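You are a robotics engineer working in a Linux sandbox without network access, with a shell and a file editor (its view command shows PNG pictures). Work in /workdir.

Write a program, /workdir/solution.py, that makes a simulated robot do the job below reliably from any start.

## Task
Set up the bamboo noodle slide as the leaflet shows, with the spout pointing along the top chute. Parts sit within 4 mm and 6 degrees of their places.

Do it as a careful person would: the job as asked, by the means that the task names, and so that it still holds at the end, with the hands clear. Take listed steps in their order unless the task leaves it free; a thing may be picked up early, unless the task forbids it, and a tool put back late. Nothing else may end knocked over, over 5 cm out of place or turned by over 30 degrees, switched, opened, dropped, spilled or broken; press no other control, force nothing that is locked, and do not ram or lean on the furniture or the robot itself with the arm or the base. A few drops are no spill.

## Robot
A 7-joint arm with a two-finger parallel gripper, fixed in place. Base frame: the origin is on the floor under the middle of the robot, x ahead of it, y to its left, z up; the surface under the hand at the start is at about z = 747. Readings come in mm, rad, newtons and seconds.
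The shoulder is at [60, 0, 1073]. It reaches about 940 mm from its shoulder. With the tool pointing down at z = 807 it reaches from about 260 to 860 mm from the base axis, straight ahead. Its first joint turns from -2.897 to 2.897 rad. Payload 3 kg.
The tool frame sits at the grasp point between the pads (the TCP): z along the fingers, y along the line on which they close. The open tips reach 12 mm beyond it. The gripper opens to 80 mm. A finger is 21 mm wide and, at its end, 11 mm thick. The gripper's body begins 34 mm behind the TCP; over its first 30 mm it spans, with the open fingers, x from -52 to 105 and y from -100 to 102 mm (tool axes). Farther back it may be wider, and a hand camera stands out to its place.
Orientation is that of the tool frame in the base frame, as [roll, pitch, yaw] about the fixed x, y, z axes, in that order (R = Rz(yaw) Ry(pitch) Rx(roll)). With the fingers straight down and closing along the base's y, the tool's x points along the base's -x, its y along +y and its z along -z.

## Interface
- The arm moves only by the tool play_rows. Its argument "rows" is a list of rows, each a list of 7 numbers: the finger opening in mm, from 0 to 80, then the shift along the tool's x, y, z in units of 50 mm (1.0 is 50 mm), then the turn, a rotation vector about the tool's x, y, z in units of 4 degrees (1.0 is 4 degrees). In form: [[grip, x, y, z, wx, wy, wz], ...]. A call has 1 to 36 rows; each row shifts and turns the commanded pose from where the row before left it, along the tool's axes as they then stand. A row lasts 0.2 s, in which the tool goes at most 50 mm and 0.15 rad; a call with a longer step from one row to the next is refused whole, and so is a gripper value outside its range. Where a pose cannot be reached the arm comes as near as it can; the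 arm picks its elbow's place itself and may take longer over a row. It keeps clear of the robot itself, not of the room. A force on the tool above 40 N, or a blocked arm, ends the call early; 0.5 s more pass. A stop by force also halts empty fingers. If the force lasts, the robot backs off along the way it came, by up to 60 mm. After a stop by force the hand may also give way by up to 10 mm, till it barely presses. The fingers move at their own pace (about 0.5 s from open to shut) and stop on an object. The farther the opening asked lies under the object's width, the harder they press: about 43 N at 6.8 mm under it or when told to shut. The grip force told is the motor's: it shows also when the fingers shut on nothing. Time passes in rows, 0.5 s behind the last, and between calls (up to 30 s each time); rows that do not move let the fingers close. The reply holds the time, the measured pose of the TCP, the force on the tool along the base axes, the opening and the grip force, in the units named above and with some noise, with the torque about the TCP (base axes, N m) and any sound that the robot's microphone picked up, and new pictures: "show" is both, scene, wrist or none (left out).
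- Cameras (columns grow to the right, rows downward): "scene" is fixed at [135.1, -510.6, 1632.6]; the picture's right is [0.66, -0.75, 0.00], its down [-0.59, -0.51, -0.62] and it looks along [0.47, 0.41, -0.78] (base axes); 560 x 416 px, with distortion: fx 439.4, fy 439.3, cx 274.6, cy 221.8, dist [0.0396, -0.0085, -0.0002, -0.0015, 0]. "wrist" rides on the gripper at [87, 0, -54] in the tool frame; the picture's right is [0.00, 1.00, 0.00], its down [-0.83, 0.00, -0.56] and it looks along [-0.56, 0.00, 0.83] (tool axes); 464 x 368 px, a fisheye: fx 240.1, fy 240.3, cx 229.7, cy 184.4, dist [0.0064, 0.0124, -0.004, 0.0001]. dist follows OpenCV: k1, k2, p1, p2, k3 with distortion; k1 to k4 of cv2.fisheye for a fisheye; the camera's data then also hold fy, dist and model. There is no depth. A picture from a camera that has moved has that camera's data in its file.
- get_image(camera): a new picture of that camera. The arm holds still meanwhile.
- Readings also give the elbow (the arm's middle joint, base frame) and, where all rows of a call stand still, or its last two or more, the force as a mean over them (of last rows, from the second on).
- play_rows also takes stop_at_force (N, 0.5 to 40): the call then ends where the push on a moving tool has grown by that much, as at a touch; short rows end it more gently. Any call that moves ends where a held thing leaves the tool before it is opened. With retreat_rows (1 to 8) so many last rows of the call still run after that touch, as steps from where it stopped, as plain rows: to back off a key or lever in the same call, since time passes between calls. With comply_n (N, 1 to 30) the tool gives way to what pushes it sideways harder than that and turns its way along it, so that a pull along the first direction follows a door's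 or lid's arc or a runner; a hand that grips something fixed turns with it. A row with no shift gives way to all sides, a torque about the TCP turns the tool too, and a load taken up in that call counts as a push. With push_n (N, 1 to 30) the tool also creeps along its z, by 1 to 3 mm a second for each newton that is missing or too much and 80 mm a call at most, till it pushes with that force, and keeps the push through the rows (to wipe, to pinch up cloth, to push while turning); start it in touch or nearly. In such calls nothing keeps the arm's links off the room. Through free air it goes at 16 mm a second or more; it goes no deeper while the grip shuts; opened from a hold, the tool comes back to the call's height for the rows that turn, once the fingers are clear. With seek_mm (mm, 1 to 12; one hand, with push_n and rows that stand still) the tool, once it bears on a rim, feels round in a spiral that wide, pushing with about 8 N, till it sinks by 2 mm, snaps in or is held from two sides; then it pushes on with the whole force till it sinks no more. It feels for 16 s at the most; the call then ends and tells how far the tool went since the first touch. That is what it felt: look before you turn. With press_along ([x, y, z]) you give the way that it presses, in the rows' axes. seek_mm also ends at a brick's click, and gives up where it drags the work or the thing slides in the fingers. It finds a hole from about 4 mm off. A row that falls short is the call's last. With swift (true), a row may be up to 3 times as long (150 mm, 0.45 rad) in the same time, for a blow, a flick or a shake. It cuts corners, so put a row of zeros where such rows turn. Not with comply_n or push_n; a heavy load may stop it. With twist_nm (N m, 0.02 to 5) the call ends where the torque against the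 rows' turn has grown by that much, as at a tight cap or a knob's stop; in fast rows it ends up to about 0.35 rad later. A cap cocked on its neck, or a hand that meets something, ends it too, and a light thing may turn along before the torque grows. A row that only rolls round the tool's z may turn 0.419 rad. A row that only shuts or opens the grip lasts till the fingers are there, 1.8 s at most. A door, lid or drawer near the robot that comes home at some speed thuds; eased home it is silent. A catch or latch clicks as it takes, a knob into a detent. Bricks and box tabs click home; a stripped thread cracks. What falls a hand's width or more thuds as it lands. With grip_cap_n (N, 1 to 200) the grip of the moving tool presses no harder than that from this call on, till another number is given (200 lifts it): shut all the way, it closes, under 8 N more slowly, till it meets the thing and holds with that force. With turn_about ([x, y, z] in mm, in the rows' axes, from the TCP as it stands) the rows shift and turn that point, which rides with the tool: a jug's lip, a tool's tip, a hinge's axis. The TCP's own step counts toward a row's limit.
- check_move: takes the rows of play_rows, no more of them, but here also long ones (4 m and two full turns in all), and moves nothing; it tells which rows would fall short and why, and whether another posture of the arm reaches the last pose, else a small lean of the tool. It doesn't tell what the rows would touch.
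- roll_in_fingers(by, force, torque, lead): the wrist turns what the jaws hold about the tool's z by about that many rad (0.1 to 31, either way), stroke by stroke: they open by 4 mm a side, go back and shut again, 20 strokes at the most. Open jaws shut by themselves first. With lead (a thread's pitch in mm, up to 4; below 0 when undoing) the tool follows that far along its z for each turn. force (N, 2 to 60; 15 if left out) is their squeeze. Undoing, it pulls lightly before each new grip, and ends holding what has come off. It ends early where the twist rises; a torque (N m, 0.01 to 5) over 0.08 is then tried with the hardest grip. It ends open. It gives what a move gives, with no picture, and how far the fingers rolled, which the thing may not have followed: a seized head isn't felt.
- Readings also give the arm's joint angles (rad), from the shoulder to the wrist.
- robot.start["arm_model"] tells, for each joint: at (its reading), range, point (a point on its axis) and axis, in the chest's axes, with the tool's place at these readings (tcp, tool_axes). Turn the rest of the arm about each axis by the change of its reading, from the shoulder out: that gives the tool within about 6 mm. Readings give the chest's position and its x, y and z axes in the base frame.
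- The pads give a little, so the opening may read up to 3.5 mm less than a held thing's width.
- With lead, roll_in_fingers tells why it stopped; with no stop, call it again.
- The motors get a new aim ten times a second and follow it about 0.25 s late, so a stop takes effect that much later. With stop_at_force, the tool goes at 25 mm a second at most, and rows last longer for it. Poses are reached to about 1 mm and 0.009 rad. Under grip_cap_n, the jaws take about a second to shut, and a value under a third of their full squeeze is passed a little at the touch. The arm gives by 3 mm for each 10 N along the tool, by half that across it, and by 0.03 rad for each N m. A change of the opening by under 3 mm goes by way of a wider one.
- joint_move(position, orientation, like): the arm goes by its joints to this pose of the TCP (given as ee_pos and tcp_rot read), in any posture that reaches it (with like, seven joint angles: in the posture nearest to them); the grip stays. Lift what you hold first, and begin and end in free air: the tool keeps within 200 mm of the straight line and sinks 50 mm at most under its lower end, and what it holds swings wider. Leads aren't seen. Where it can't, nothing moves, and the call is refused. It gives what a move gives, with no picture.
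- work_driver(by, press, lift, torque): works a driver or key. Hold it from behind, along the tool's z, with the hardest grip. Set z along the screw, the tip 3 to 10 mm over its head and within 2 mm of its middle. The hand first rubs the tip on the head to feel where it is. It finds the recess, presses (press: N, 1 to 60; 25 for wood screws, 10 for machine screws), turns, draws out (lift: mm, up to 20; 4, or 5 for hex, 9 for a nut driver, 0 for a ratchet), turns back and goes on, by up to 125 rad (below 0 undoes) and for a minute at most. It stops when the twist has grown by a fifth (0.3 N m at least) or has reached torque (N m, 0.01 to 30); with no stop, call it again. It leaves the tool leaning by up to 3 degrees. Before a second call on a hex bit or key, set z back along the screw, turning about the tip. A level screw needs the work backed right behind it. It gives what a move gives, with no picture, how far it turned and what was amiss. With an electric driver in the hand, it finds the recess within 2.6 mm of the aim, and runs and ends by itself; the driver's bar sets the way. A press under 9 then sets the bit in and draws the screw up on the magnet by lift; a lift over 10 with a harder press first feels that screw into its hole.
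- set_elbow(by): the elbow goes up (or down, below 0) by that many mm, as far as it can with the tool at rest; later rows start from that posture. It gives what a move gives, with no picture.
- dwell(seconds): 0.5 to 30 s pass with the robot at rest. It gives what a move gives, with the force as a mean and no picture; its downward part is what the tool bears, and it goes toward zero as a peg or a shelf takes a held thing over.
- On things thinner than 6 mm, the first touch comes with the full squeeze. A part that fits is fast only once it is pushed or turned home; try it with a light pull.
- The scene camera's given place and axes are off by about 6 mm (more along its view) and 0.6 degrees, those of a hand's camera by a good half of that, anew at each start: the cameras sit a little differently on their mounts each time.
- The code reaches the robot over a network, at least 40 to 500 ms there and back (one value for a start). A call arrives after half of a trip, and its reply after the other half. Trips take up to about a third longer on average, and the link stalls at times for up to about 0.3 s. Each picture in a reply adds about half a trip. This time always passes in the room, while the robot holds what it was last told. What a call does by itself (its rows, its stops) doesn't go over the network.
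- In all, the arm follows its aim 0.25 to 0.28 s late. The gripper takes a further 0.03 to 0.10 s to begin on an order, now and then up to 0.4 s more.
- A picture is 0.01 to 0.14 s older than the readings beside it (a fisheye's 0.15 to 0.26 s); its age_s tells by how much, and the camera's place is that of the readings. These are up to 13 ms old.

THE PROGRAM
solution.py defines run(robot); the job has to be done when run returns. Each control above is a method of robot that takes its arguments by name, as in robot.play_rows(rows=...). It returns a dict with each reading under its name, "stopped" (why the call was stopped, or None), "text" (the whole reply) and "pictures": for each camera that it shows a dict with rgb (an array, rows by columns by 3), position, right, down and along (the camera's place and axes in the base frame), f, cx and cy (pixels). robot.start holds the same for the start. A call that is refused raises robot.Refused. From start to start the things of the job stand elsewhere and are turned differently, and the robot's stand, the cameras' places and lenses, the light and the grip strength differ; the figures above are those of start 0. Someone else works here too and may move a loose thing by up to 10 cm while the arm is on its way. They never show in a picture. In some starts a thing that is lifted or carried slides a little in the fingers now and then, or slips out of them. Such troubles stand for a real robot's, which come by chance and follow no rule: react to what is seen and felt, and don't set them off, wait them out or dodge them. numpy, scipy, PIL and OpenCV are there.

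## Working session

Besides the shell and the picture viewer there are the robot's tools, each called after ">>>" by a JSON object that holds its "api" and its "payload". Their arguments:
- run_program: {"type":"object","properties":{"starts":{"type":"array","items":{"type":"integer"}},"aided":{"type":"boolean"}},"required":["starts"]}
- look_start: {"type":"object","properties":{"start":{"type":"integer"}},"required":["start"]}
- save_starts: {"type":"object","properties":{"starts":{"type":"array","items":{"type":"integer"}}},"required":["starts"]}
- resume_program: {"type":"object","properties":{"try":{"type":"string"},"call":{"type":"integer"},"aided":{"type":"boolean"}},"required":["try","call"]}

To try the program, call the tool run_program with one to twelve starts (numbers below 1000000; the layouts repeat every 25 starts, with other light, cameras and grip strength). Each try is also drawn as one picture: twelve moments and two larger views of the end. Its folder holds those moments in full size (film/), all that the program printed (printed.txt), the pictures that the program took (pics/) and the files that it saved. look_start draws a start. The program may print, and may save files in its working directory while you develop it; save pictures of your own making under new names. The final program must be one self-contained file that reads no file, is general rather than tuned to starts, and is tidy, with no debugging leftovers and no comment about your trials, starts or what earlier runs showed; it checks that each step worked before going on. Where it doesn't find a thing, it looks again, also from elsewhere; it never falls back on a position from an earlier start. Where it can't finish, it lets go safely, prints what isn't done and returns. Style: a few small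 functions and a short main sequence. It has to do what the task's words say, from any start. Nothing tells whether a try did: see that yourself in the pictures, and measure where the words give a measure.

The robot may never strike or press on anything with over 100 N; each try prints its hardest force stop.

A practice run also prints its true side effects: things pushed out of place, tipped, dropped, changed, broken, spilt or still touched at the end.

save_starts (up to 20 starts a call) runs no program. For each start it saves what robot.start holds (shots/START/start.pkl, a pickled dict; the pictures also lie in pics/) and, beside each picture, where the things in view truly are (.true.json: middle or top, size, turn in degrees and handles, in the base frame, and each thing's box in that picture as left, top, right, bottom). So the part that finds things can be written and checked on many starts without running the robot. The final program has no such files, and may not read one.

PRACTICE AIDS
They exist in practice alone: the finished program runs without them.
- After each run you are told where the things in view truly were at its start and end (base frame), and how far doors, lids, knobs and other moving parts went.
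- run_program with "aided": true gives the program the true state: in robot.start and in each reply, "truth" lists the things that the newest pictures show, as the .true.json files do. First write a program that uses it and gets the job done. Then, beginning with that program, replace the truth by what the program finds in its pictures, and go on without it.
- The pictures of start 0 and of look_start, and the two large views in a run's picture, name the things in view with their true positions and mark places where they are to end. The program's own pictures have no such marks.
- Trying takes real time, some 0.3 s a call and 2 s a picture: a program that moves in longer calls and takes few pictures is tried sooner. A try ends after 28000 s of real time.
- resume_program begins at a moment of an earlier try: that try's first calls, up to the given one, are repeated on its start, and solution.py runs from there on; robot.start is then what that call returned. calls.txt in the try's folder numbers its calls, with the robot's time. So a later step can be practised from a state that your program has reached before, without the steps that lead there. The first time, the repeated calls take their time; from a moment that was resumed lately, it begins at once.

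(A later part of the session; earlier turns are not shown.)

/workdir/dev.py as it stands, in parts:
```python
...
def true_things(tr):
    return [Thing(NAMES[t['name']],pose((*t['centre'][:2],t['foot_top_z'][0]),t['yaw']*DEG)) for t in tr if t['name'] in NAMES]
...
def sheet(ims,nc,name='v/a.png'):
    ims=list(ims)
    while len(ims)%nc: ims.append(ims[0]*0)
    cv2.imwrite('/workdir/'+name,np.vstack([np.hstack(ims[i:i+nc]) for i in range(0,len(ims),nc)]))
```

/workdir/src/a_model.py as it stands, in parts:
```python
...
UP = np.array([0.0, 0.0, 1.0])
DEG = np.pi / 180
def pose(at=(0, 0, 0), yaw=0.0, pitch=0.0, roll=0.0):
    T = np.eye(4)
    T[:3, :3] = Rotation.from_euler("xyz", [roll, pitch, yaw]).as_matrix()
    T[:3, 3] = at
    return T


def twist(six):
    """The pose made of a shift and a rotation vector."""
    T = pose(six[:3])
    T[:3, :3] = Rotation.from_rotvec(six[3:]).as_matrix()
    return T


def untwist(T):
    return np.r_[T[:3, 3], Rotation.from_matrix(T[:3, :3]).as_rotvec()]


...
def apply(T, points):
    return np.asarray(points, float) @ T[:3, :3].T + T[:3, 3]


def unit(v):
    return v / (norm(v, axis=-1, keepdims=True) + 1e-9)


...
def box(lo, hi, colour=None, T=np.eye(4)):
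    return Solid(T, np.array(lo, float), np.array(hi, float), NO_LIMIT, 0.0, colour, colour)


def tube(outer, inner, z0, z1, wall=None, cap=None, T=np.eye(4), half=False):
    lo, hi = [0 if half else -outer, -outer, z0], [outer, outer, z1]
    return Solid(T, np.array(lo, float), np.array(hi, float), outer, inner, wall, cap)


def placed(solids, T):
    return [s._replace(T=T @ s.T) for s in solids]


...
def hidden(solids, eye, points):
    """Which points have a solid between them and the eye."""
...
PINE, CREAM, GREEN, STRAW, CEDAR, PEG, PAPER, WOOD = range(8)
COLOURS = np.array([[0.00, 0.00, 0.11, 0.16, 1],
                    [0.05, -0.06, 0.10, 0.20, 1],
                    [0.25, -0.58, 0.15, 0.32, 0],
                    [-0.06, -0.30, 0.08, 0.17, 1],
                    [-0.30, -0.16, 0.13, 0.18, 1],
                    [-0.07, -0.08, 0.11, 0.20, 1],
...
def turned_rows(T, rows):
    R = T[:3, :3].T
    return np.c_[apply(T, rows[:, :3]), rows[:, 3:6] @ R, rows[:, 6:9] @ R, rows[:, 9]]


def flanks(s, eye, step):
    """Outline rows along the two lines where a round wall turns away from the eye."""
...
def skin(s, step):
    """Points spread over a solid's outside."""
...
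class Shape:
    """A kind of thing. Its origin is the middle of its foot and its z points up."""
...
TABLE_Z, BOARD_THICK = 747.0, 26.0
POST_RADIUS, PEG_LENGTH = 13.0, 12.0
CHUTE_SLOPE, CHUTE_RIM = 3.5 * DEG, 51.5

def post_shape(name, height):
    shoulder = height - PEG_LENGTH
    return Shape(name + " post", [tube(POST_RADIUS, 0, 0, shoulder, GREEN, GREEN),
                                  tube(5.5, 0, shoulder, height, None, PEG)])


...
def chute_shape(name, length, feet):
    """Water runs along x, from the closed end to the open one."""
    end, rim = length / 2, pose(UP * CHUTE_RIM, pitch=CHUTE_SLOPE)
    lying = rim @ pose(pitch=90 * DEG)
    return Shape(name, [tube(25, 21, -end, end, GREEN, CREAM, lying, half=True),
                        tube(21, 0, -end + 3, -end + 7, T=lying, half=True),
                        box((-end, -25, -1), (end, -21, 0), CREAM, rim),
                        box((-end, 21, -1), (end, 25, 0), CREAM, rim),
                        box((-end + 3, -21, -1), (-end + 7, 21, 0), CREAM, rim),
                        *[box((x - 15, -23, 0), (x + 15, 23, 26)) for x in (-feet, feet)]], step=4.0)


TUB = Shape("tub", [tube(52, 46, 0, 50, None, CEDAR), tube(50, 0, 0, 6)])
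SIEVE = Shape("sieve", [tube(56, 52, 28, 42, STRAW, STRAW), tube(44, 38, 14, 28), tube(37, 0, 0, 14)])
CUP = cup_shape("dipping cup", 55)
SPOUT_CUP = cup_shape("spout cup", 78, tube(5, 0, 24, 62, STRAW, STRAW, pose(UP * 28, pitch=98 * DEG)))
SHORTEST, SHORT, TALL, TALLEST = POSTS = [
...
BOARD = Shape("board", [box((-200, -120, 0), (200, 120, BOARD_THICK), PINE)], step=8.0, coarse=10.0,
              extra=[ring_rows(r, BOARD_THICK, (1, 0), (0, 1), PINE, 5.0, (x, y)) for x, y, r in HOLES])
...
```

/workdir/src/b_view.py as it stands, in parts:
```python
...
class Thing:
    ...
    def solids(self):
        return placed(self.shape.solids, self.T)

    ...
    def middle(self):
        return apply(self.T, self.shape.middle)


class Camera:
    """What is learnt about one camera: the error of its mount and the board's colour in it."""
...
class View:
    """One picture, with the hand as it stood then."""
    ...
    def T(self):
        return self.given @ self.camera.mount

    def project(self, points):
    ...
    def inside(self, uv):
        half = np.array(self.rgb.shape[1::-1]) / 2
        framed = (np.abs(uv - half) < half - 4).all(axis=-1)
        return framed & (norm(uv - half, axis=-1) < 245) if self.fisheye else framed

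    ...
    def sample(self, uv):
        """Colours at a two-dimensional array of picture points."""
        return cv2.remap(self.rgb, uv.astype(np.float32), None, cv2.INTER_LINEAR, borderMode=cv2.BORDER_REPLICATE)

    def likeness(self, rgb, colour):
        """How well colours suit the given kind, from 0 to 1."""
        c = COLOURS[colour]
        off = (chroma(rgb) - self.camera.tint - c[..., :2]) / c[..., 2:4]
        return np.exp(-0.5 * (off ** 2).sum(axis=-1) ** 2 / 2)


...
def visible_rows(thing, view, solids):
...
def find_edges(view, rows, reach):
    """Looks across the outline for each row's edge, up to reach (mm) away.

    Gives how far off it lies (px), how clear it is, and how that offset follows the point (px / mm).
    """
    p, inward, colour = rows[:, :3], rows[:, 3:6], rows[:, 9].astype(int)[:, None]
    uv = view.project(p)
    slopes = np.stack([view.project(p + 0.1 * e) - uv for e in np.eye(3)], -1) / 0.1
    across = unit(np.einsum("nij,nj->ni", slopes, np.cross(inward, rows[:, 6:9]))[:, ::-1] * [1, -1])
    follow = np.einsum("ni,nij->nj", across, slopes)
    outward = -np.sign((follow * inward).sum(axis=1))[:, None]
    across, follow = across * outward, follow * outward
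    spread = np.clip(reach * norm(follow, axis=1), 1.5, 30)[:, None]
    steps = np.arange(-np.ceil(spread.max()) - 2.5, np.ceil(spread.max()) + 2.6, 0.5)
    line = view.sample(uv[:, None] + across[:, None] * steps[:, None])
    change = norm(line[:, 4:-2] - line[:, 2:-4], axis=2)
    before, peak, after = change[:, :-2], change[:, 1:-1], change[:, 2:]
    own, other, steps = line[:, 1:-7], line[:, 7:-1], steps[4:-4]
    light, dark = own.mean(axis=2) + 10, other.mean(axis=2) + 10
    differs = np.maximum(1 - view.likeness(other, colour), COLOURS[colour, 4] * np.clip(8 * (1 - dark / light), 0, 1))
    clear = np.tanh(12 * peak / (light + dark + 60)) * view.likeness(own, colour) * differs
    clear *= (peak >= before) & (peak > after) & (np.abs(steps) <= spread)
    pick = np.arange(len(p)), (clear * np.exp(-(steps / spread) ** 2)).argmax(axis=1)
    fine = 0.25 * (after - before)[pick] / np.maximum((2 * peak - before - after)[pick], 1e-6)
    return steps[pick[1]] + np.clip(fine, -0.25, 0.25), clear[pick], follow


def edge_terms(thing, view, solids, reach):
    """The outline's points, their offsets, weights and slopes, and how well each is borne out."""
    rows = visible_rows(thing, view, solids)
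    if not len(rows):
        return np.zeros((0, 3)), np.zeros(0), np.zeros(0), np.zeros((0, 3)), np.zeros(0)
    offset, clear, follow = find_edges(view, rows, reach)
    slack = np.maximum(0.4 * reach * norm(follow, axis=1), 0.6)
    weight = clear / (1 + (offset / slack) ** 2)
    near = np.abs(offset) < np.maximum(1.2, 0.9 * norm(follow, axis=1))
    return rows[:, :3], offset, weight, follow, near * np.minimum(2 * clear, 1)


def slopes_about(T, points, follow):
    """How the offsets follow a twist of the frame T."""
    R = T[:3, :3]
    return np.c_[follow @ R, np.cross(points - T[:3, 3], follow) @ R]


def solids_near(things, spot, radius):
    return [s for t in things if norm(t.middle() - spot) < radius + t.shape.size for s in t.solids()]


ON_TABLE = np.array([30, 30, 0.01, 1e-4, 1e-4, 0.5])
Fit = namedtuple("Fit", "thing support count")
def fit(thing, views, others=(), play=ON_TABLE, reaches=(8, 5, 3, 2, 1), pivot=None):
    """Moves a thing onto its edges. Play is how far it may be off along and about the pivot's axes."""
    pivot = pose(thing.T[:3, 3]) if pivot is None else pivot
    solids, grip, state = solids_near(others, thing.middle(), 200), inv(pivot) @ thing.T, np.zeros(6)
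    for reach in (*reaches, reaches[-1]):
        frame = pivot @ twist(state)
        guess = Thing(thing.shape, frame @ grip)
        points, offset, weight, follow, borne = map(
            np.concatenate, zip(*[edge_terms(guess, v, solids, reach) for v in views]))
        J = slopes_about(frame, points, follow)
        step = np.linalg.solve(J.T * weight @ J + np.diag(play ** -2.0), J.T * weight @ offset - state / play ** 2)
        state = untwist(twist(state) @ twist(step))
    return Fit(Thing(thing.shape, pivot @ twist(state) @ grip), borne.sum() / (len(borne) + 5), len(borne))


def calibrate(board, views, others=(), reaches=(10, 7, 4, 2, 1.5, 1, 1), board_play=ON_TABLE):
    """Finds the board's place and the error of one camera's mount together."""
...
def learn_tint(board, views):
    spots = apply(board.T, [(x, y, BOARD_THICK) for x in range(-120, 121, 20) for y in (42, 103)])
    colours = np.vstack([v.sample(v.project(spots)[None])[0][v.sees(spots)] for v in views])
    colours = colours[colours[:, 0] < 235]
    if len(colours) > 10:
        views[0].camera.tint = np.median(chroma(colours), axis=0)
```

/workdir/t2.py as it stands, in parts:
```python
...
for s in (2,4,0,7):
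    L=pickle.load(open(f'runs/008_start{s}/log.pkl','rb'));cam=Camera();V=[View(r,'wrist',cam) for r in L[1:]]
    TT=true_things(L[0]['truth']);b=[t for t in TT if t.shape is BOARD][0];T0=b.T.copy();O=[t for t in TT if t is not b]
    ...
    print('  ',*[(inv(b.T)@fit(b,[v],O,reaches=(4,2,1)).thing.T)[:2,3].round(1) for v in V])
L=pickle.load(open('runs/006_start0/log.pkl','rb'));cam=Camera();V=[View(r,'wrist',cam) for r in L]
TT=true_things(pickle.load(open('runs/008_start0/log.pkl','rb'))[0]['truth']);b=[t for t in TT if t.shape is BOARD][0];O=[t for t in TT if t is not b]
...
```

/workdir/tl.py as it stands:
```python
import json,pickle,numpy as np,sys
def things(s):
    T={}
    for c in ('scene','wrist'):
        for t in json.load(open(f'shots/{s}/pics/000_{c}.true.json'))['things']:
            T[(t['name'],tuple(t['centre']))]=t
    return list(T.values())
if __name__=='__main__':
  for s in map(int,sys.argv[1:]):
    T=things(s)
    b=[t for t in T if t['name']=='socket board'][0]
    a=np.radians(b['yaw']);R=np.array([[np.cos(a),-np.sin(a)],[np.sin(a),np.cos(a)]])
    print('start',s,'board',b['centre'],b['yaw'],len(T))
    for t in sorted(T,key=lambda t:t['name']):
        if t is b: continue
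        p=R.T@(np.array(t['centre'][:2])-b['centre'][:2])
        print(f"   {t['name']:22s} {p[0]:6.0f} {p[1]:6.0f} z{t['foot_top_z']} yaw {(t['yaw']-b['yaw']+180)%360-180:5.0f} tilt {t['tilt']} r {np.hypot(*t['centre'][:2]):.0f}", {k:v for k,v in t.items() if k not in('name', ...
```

View /workdir/v/a.png

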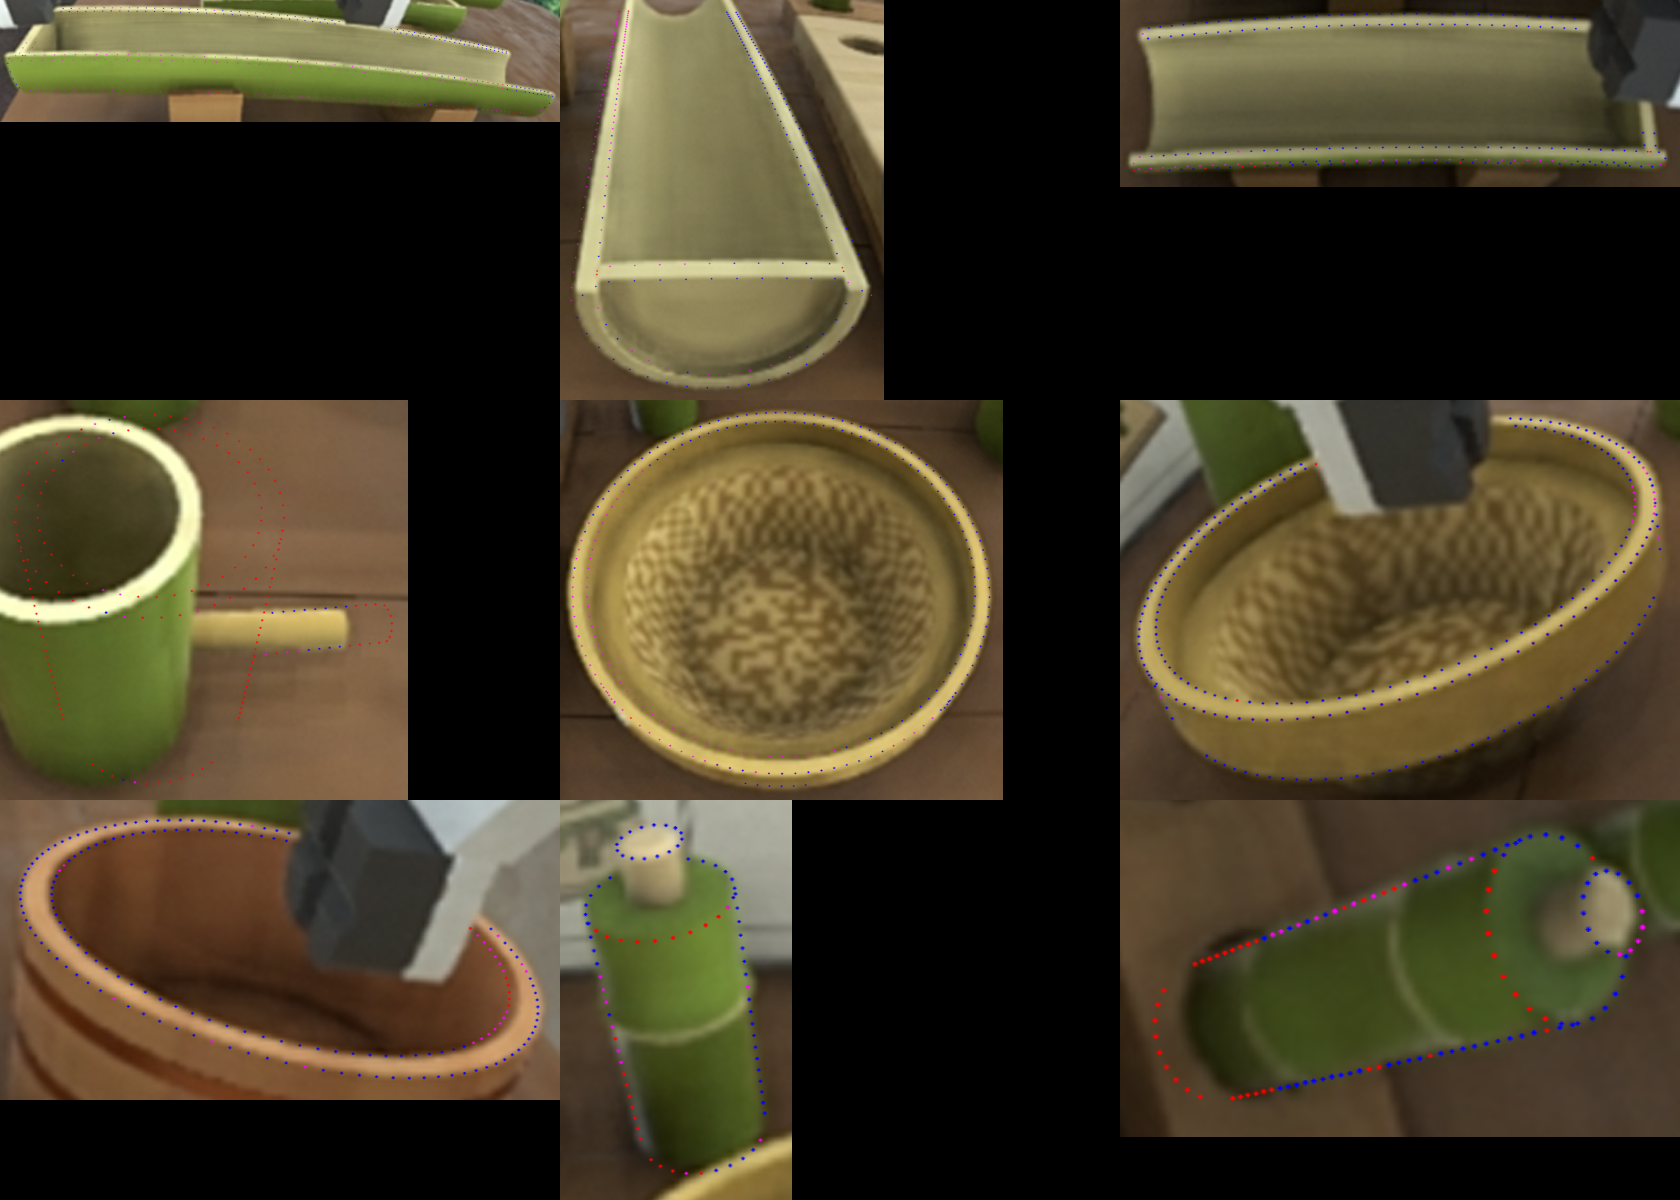

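```bash
cd /workdir; cat > t3.py <<'E'
from dev import *
import copy
from scipy.optimize import least_squares
def go(L,TT,frees):
    cam=Camera();V=[View(r,'wrist',cam) for r in L]
    b=[t for t in TT if t.shape is BOARD][0];O=[t for t in TT if t is not b];T0=b.T.copy()
    learn_tint(b,V);calibrate(b,V,O)
    obs=[]
    for v in V:
        rows=visible_rows(b,v,[s for t in O for s in t.solids()])
        if len(rows)<30: continue
        off,cl,fo=find_edges(v,rows,1.5);uv=v.project(rows[:,:3])
        sl=np.stack([v.project(rows[:,:3]+.1*e)-uv for e in np.eye(3)],-1)/.1
        n=unit(np.einsum('nij,nj->ni',np.linalg.pinv(sl.transpose(0,2,1)),fo))
        ok=cl>.4
        obs.append((v,apply(inv(b.T),rows[ok,:3]),(uv+n*off[:,None])[ok],n[ok],dict(v.lens)))
    m0=cam.mount.copy()
    names='bx by byaw bz mx my mz rx ry rz f cx cy k1 bias sx sy rh'.split()
    for fr in frees:
        idx=[names.index(n) for n in ('bx by byaw mx my mz rx ry rz '+fr).split()]
        def res(z):
            x=np.zeros(len(names));x[idx]=z;cam.mount=m0@twist(np.r_[x[4:7],x[7:10]/200]);T=b.T@pose((x[0],x[1],x[3]),x[2]/200);out=[]
            for v,p,uv,n,l in obs:
                v.lens=dict(l,f=l['f']+x[10],fy=l['fy']+x[10],cx=l['cx']+x[11],cy=l['cy']+x[12],dist=l['dist']+[x[13]/200,0,0,0])
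                out.append(((v.project(apply(T,p))-uv)*n).sum(1)+x[14])
            res.T=T
            return np.concatenate(out)
        r=least_squares(res,np.zeros(len(idx)),loss='cauchy',f_scale=.4);res(r.x)
        print(f'{fr:22s}',round(np.median(abs(r.fun)),3),res.T[:3,3]-T0[:3,3],untwist(cam.mount)*[1,1,1,57,57,57],r.x[9:])
TT=lambda s:true_things(pickle.load(open(f'runs/008_start{s}/log.pkl','rb'))[0]['truth'])
go(pickle.load(open('runs/006_start0/log.pkl','rb')),TT(0),['','bias','bias bz','bias f','bias cx cy','bias f cx cy k1','bias f cx cy k1 bz'])
for s in (1,3,6,17,24,9):
    print(s);go(pickle.load(open(f'runs/008_start{s}/log.pkl','rb'))[1:],TT(s),['bias','bias f cx cy k1'])
E
python3 t3.py
```

```text
                       0.308 [ 1.38  0.26 -0.06] [ 2.85 -0.12  0.98  0.51  0.14  0.19] []
bias                   0.29 [ 1.4   0.24 -0.06] [ 2.82 -0.12  0.91  0.51  0.14  0.18] [0.09]
bias bz                0.257 [ 1.19  0.46 -1.31] [ 3.03 -1.07  2.03  0.4   0.14  0.19] [ 0.1  -1.25]
bias f                 0.289 [ 1.39  0.24 -0.06] [ 2.82 -0.12  0.8   0.51  0.14  0.18] [0.09 0.11]
bias cx cy             0.275 [ 1.37  0.2  -0.06] [ 2.58 -0.16  0.89  0.47 -0.26  0.19] [ 0.1  -1.88  0.14]
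bias f cx cy k1        0.275 [ 1.38  0.2  -0.06] [ 2.57 -0.19  0.87  0.5  -0.25  0.19] [ 0.09 -0.13 -1.84 -0.03  0.25]
bias f cx cy k1 bz     0.241 [ 1.16  0.43 -1.43] [ 2.8  -1.18  1.78  0.4  -0.23  0.19] [ 0.1   0.18 -1.76 -0.04  0.28 -1.38]
1
bias                   0.226 [-0.67  0.38 -0.  ] [ 0.65  3.58 -2.76 -0.55  0.06  0.1 ] [-0.01]
bias f cx cy k1        0.201 [-0.51  0.48 -0.  ] [ 0.65  3.07 -4.66 -0.43  0.06  0.1 ] [-0.01  1.79  0.07 -0.88 -1.1 ]
3
bias                   0.242 [-0.25 -1.36 -0.  ] [ 0.02 -3.   -4.27  0.03  0.26  0.02] [0.04]
bias f cx cy k1        0.225 [-0.18 -1.35 -0.  ] [-0.23 -3.15 -4.9   0.2  -0.13  0.01] [ 0.05  0.49 -1.8  -0.82 -0.12]
6
bias                   0.321 [-0.59  0.17 -0.  ] [1.24 1.09 5.21 0.24 0.35 0.08] [0.07]
bias f cx cy k1        0.297 [-0.48  0.16 -0.  ] [1.45 0.9  6.2  0.76 0.44 0.06] [ 0.06 -0.63  0.52 -2.23  0.17]
17
bias                   0.287 [-0.81  0.85  0.  ] [-5.03  1.69 -0.93  0.25  0.56  0.17] [-0.01]
bias f cx cy k1        0.249 [-0.71  0.87  0.  ] [-5.3   1.36 -1.66  0.59 -0.07  0.14] [-0.01  0.59 -2.79 -1.65 -0.19]
24
bias                   0.224 [-0.59  1.24 -0.  ] [ 0.25 -0.99 -4.84 -0.08 -0.15  0.2 ] [0.25]
bias f cx cy k1        0.213 [-0.56  1.22 -0.  ] [ 0.29 -1.15 -4.55  0.18 -0.07  0.2 ] [ 0.26 -0.07  0.35 -1.15 -0.14]
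9
bias                   0.28 [ 1.28 -0.35 -0.  ] [-0.65  3.14 -3.93  0.16  0.14 -0.07] [0.16]
bias f cx cy k1        0.255 [ 1.32 -0.38 -0.  ] [-0.74  3.18 -2.72  0.55  0.02 -0.08] [ 0.17 -1.03 -0.59 -1.49  0.65]
```

```bash
cd /workdir; cat > t4.py <<'E'
from dev import *
from scipy.optimize import minimize
L=pickle.load(open('runs/006_start0/log.pkl','rb'));cam=Camera();V=[View(r,'wrist',cam) for r in L]
TT=true_things(pickle.load(open('runs/008_start0/log.pkl','rb'))[0]['truth']);b=[t for t in TT if t.shape is BOARD][0];O=[t for t in TT if t is not b]
learn_tint(b,V);calibrate(b,V,O)
g=lambda sh,i=0:[t for t in TT if t.shape is sh][i]
g(SPOUT_CUP).T=g(SPOUT_CUP).T@pose((-19,0,0))
def measure(t,make,x0,idx,names):
    oth=[o for o in TT if o is not t];x=np.array(x0,float)
    t.T=fit(t,[V[i] for i in idx],oth).thing.T
    sol=solids_near(oth,t.middle(),200);Ts={i:t.T for i in idx}
    def score(x):
        sh=make(*x);s=0;n=0
        for i in idx:
            rows=visible_rows(Thing(sh,Ts[i]),V[i],sol)
            if len(rows):
                off,cl,fo=find_edges(V[i],rows,2);s+=(cl*np.exp(-(off/.8)**2)).sum();n+=len(rows)
        return s/n
    for it in range(4):
        t.T=fit(Thing(make(*x),t.T),[V[i] for i in idx],oth,reaches=(2,1)).thing.T
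        Ts={i:fit(Thing(make(*x),t.T),[V[i]],oth,play=np.array([.3,.3,.1,1e-4,1e-4,.003]),reaches=(2,1)).thing.T for i in idx}
        for k in range(len(x)):
            c=x[k]+np.linspace(-1,1,9)*(2,1,.5,.4)[it];x[k]=c[np.argmax([score(np.r_[x[:k],v,x[k+1:]]) for v in c])]
    print(t.shape.name,dict(zip(names.split(),x.round(2).tolist())),round(score(x),2))
def chute(end,sl,rz,ro,ri,w0,w1):
    rim=pose(UP*rz,pitch=sl*DEG/2);lying=rim@pose(pitch=90*DEG)
    return Shape('c',[tube(ro,ri,-end,end,GREEN,CREAM,lying,half=True),tube(ri,0,-end+w0,-end+w1,T=lying,half=True),box((-end,-ro,-1),(end,-ri,0),CREAM,rim),box((-end,ri,-1),(end,ro,0),CREAM,rim),box((-end+w0,-ri,-1),(-end+w1,ri,0),CREAM,rim)],step=4)
measure(g(LONG_CHUTE),chute,[135,7,51.5,25,21,3,7],[6,11,12,13,14,15,16,17],'end slope2 rimz ro ri w0 w1')
measure(g(SHORT_CHUTE),chute,[85,7,51.5,25,21,3,7],[11,12,13,14,15,16,17],'end slope2 rimz ro ri w0 w1')
measure(g(TUB),lambda ro,ri,h:Shape('t',[tube(ro,ri,0,h,None,CEDAR)]),[52,46,50],[18,20,21,22,4],'ro ri h')
measure(g(SIEVE),lambda ro,ri,z0,h:Shape('t',[tube(ro,ri,z0,h,STRAW,STRAW)]),[56,52,28,42],[18,19,22,9,4],'ro ri z0 h')
measure(g(SPOUT_CUP),lambda ro,ri,h,r,l,z,s:Shape('t',[tube(ro,ri,0,h,GREEN,CREAM),tube(r,0,24,l,STRAW,STRAW,pose(UP*z,pitch=(90+2*s)*DEG))]),[24,20,78,5,62,28,4],[18,20,21,22,0],'ro ri h r l z s2')
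measure(g(SHORTEST,1),lambda r,z,rp,h:Shape('t',[tube(r,0,0,z,GREEN,GREEN),tube(rp,0,z,h,PEG,PEG)]),[13,58,5,70],[18,19,2,9],'r z rp h')
ims=[]
def rect(v,T,xr,yr,k):
    G=np.stack(np.meshgrid(np.arange(*xr,1/k),np.arange(yr[1],yr[0],-1/k)),-1);im=v.sample(v.project(apply(T,np.dstack([G,0*G[...,0]]))))[...,::-1].astype('u1').copy()
    for x in range(-140,141,10):
        if xr[0]<=x<xr[1]: u=int((x-xr[0])*k);im[:,u]=im[:,u]*.7+(75 if x%50==0 else 0)
    for y in range(0,100,10):
        if yr[0]<y<=yr[1]: u=int((yr[1]-y)*k);im[u]=im[u]*.7
    return im
sheet([rect(V[i],g(LONG_CHUTE).T@pose((0,-23,0),roll=90*DEG),(-140,140),(-5,60),5) for i in (12,13)]+[rect(V[14],g(SHORT_CHUTE).T@pose((0,23,0),roll=90*DEG),(-140,140),(-5,30),5)],1)
E
python3 t4.py
```

```text
long chute {'end': 136.98, 'slope2': 7.12, 'rimz': 52.22, 'ro': 24.0, 'ri': 20.25, 'w0': 3.12, 'w1': 7.6} 0.64
short chute {'end': 85.32, 'slope2': 6.42, 'rimz': 52.5, 'ro': 24.0, 'ri': 20.25, 'w0': 3.12, 'w1': 7.7} 0.59
tub {'ro': 52.12, 'ri': 47.38, 'h': 50.88} 0.74
sieve {'ro': 56.28, 'ri': 52.38, 'z0': 28.62, 'h': 42.62} 0.73
spout cup {'ro': 24.25, 'ri': 20.38, 'h': 78.25, 'r': 3.58, 'l': 59.3, 'z': 29.5, 's2': 4.0} 0.57
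shortest post {'r': 12.85, 'z': 58.7, 'rp': 5.0, 'h': 69.7} 0.3
```

View /workdir/v/a.png

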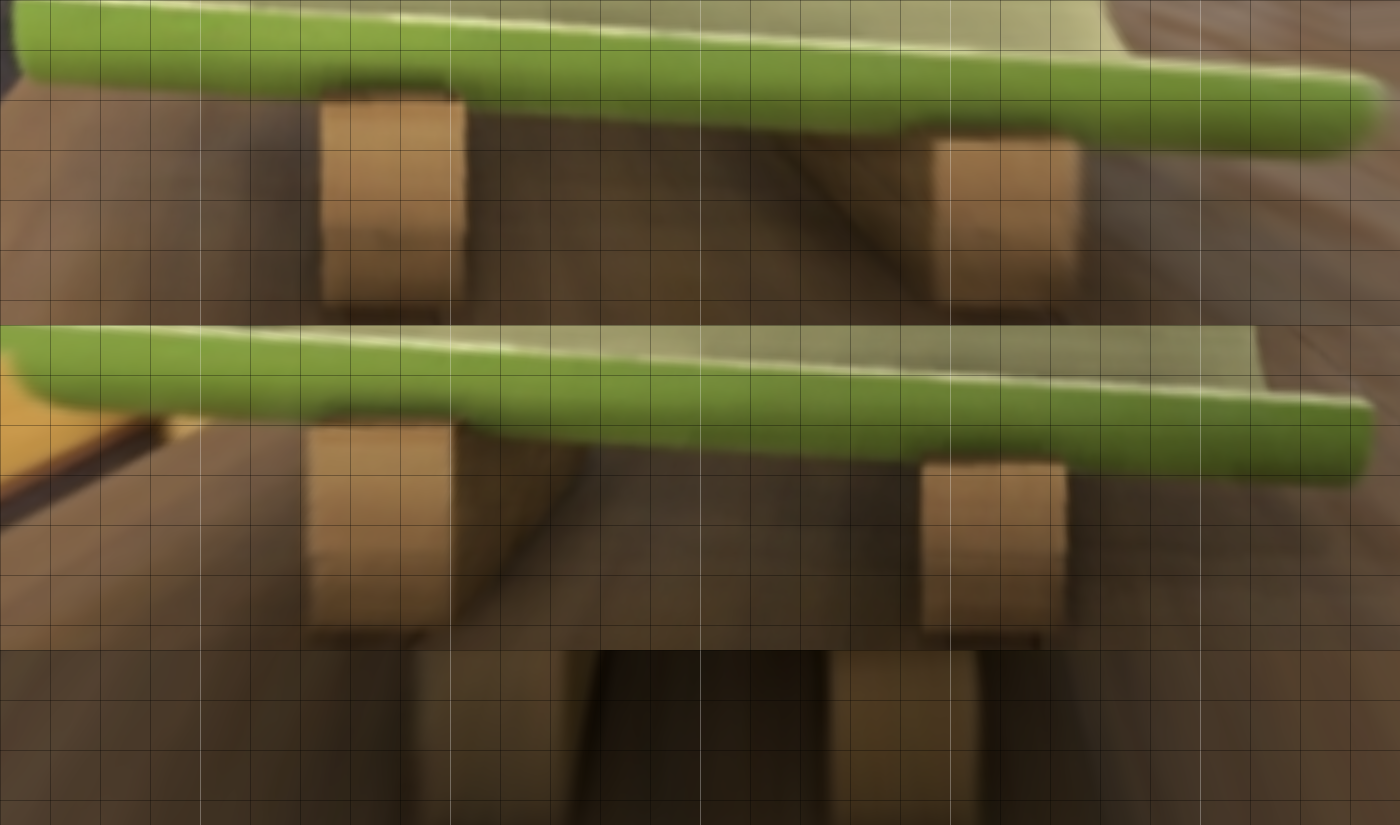

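```bash
cd /workdir
python3 - <<'E'
import re
s=open('src/a_model.py').read()
s=s.replace("CHUTE_SLOPE, CHUTE_RIM = 3.5 * DEG, 51.5","CHUTE_SLOPE, CHUTE_RIM = 3.45 * DEG, 52.0")
s=s.replace("tube(5.5, 0, shoulder, height, None, PEG)])","tube(5, 0, shoulder, height - 1, PEG), tube(4.4, 0, shoulder, height, None, PEG)])")
a=s.index("    end, rim = length");b=s.index("TUB = ")
s=s[:a]+'''    end, rim = length / 2, pose((1.4, 0, CHUTE_RIM), pitch=CHUTE_SLOPE)
    lying = rim @ pose(pitch=90 * DEG)
    return Shape(name, [tube(24, 20, -end, end, GREEN, CREAM, lying, half=True),
                        tube(20, 0, -end + 3, -end + 7, T=lying, half=True),
                        box((-end, -24, -1), (end, -20, 0), CREAM, rim),
                        box((-end, 20, -1), (end, 24, 0), CREAM, rim),
                        box((-end + 3, -20, -1), (-end + 7, 20, 0), CREAM, rim),
                        *[box((x - 14, -25, 0), (x + 14, 25, 33 - x * CHUTE_SLOPE)) for x in (-feet, feet)]], step=4.0)


'''+s[b:]
s=s.replace("tube(52, 46, 0, 50, None, CEDAR)","tube(52, 47.2, 0, 50, None, CEDAR)")
s=s.replace("tube(5, 0, 24, 62, STRAW, STRAW, pose(UP * 28, pitch=98 * DEG))","tube(4, 0, 24, 62, STRAW, STRAW, pose(UP * 30, pitch=98 * DEG))")
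open('src/a_model.py','w').write(s)
s=open('src/b_view.py').read()
s=s.replace('''    return rows[:, :3], offset, weight, follow, near * np.minimum(2 * clear, 1)''','''    return rows, offset, weight, follow, near * np.minimum(2 * clear, 1)''')
s=s.replace("return np.zeros((0, 3)), np.zeros(0), np.zeros(0), np.zeros((0, 3)), np.zeros(0)","return rows, np.zeros(0), np.zeros(0), np.zeros((0, 3)), np.zeros(0)")
s=s.replace('''def slopes_about(T, points, follow):''','''def slopes_about(T, rows, follow):''').replace("np.cross(points - T[:3, 3], follow)","np.cross(rows[:, :3] - T[:3, 3], follow)")
s=s.replace("points, offset, weight, follow","rows, offset, weight, follow").replace(", points, follow)",", rows, follow)")
s=s.replace('''    return Fit(Thing(thing.shape, pivot @ twist(state) @ grip), borne.sum() / (len(borne) + 5), len(borne))''','''    return Fit(Thing(thing.shape, pivot @ twist(state) @ grip), support(rows, borne), len(rows))''')
s=s.replace('''ON_TABLE = ''','''def support(rows, borne):
    """The share of an outline that the pictures bear out, with each of its colours counting."""
    groups = [borne[rows[:, 9] == colour] for colour in np.unique(rows[:, 9])]
    shares, weights = [g.mean() + 0.02 for g in groups], [np.sqrt(len(g)) for g in groups]
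    return float(np.exp(np.average(np.log(shares), weights=weights))) if len(rows) >= 12 else 0.0


ON_TABLE = ''')
open('src/b_view.py','w').write(s)
E
cat > src/c_find.py <<'E'


# ---------------------------------------------------------------- finding things

CELL = 2.5


class Chart:
    """The pictures laid over a patch of the table, as colour borders at any height above it."""

    def __init__(self, views, T, half_x, half_y):
        self.views, self.T, self.layers, self.looks = views, T, {}, {}
        xs, ys = np.arange(-half_x, half_x, CELL), np.arange(-half_y, half_y, CELL)
        self.cells = np.dstack([*np.meshgrid(xs, ys), np.zeros((len(ys), len(xs)))])
        self.masks = [self.free_pixels(view) for view in views]

    @staticmethod
    def free_pixels(view):
        mask = view.inside(np.dstack(np.meshgrid(*map(np.arange, view.rgb.shape[1::-1])))).astype(np.uint8)
        for s in view.hand:
            for u, v in view.project(skin(s, 3)).astype(int).tolist():
                cv2.circle(mask, (u, v), 7 if view.fisheye else 3, 0, -1)
        return mask

    def look(self, index, colour):
        if (index, colour) not in self.looks:
            view = self.views[index]
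            like, light = view.likeness(view.rgb, colour), view.rgb.mean(axis=2) + 10
            if COLOURS[colour, 4]:
                like = like * np.clip(light / cv2.GaussianBlur(light, (0, 0), 9) - 0.4, 0, 1.2)
            self.looks[index, colour] = like.astype(np.float32)
        return self.looks[index, colour]

    def borders(self, height, colour):
        """The way in which a colour sets in, as a complex number for each cell."""
        if (height, colour) not in self.layers:
            total, count = 0, 0.5
            coarse = apply(self.T, self.cells + UP * height)[::2, ::2]
            for i, view in enumerate(self.views):
                uv = cv2.pyrUp(view.project(coarse).astype(np.float32), dstsize=self.cells.shape[1::-1])
                seen = cv2.remap(self.masks[i], uv, None, cv2.INTER_NEAREST)
                dy, dx = np.gradient(cv2.remap(self.look(i, colour), uv, None, cv2.INTER_LINEAR))
                total, count = total + seen * (dx + 1j * dy) / (np.hypot(dx, dy) + 0.15), count + seen
            self.layers[height, colour] = np.pad(total / count, 130).astype(np.complex64)
        return self.layers[height, colour]

    def scores(self, rows):
        h, w = self.cells.shape[:2]
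        total = np.zeros((h, w), np.complex64)
        for x, y, z, dx, dy, *_, colour in rows:
            i, j = 130 + round(y / CELL), 130 + round(x / CELL)
            total += self.borders(5 * round(z / 5), int(colour))[i:i + h, j:j + w] * np.complex64(dx - 1j * dy)
        return total.real / len(rows)

    def guesses(self, shape, rest, yaw_step, number):
        """The likeliest poses of a shape that lies as the rest pose says."""
        eye = np.array([1.0, 0, 3000])
        solids = placed(shape.solids, rest)
        rows = np.vstack([turned_rows(rest, shape.rows)] + [flanks(s, eye, shape.step) for s in solids])
        rows = rows[(rows[:, 8] > 0.3) & (rows[:, 2] < 230) & ~hidden(solids, eye, rows[:, :3])]
        rows = rows[np.linspace(0, len(rows) - 1, min(len(rows), 120)).astype(int)]
        best, best_yaw = np.full(self.cells.shape[:2], -1, np.float32), np.zeros(self.cells.shape[:2])
        for yaw in np.arange(0, 360, yaw_step) * DEG:
            score = self.scores(turned_rows(pose(yaw=yaw), rows))
            best_yaw[score > best] = yaw
            best = np.maximum(best, score)
        peaks = np.argwhere((best == cv2.dilate(best, np.ones((9, 9)))) & (best > 0.4 * best.max()))
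        peaks = sorted(map(tuple, peaks), key=lambda cell: -best[cell])[:number]
        return [Thing(shape, self.T @ pose(self.cells[cell], best_yaw[cell]) @ rest) for cell in peaks]


def find_board(view):
    """The board's rough place from the scene camera."""
    chart = Chart([view], pose((420, 200, TABLE_Z)), 450, 550)
    fits = [fit(guess, [view], reaches=(12, 8, 5, 3)) for guess in chart.guesses(BOARD, np.eye(4), 3, 5)]
    return max(fits, key=lambda f: f.support)
E
cat > t5.py <<'E'
from dev import *
import tl
for s in range(25):
    d=pickle.load(open(f'shots/{s}/start.pkl','rb'));v=View(d,'scene',Camera())
    b=true_things(tl.things(s));b=[t for t in b if t.shape is BOARD][0]
    t0=time.time();r=find_board(v);learn_tint(r.thing,[v])
    print(s,untwist(inv(b.T)@r.thing.T)[[0,1,5]]*[1,1,57],round(r.support,2),v.camera.tint,round(time.time()-t0,1),end=' | ' if s%2==0 else '\n')
E
python3 t5.py
```

```text
0 [-1.46 -2.47 -0.59] 1.02 [-0.12 -0.3 ] 5.1 | 1 [-23.07  -6.04   0.14] 0.84 [-0.11 -0.23] 5.0
2 [-25.25   0.69  -0.27] 1.01 [-0.05 -0.18] 4.8 | 3 [-10.61   5.46   0.81] 1.02 [-0.08 -0.2 ] 4.8
4 [ 24.16 -25.56   0.12] 1.02 [-0.12 -0.29] 5.1 | 5 [-0.55 -1.27 -0.53] 1.02 [-0.09 -0.25] 5.4
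6 [ 2.87  7.51 -0.89] 1.01 [-0.11 -0.29] 5.3 | 7 [-11.97  -6.34  -0.19] 1.02 [-0.17 -0.31] 4.9
8 [-7.3   3.21 -0.46] 1.02 [-0.09 -0.26] 4.9 | 9 [-9.98  5.38 -0.22] 0.85 [-0.19 -0.29] 5.0
10 [-2.54 15.88  0.53] 1.02 [-0.14 -0.25] 5.3 | 11 [ 3.45  6.38 -0.15] 1.02 [-0.11 -0.25] 4.8
12 [-9.53  7.   -0.78] 0.86 [-0.12 -0.24] 4.7 | 13 [-3.88  4.1   0.43] 1.02 [-0.13 -0.31] 5.1
14 [6.81 0.53 0.2 ] 1.02 [-0.15 -0.24] 5.1 | 15 [ 0.19 11.82 -0.41] 1.02 [-0.1  -0.23] 5.1
16 [-2.51 -7.29  0.41] 1.02 [-0.11 -0.25] 5.2 | 17 [-44.5  -16.72   0.79] 0.83 [-0.13 -0.33] 5.0
18 [ 11.31 -11.1    1.11] 1.02 [-0.12 -0.25] 4.9 | 19 [ 1.14 -4.7  -0.04] 1.02 [-0.16 -0.35] 5.0
20 [12.14 -8.14 -0.09] 1.02 [-0.07 -0.22] 5.6 | 21 [18.63  4.1  -0.36] 0.86 [-0.12 -0.25] 4.9
22 [ 6.54 -8.49 -1.02] 1.02 [-0.17 -0.33] 4.6 | 23 [22.27 18.7   0.19] 0.92 [-0.1  -0.27] 5.0
24 [-0.27  0.28 -0.16] 1.02 [-0.1  -0.18] 4.7 | 
```

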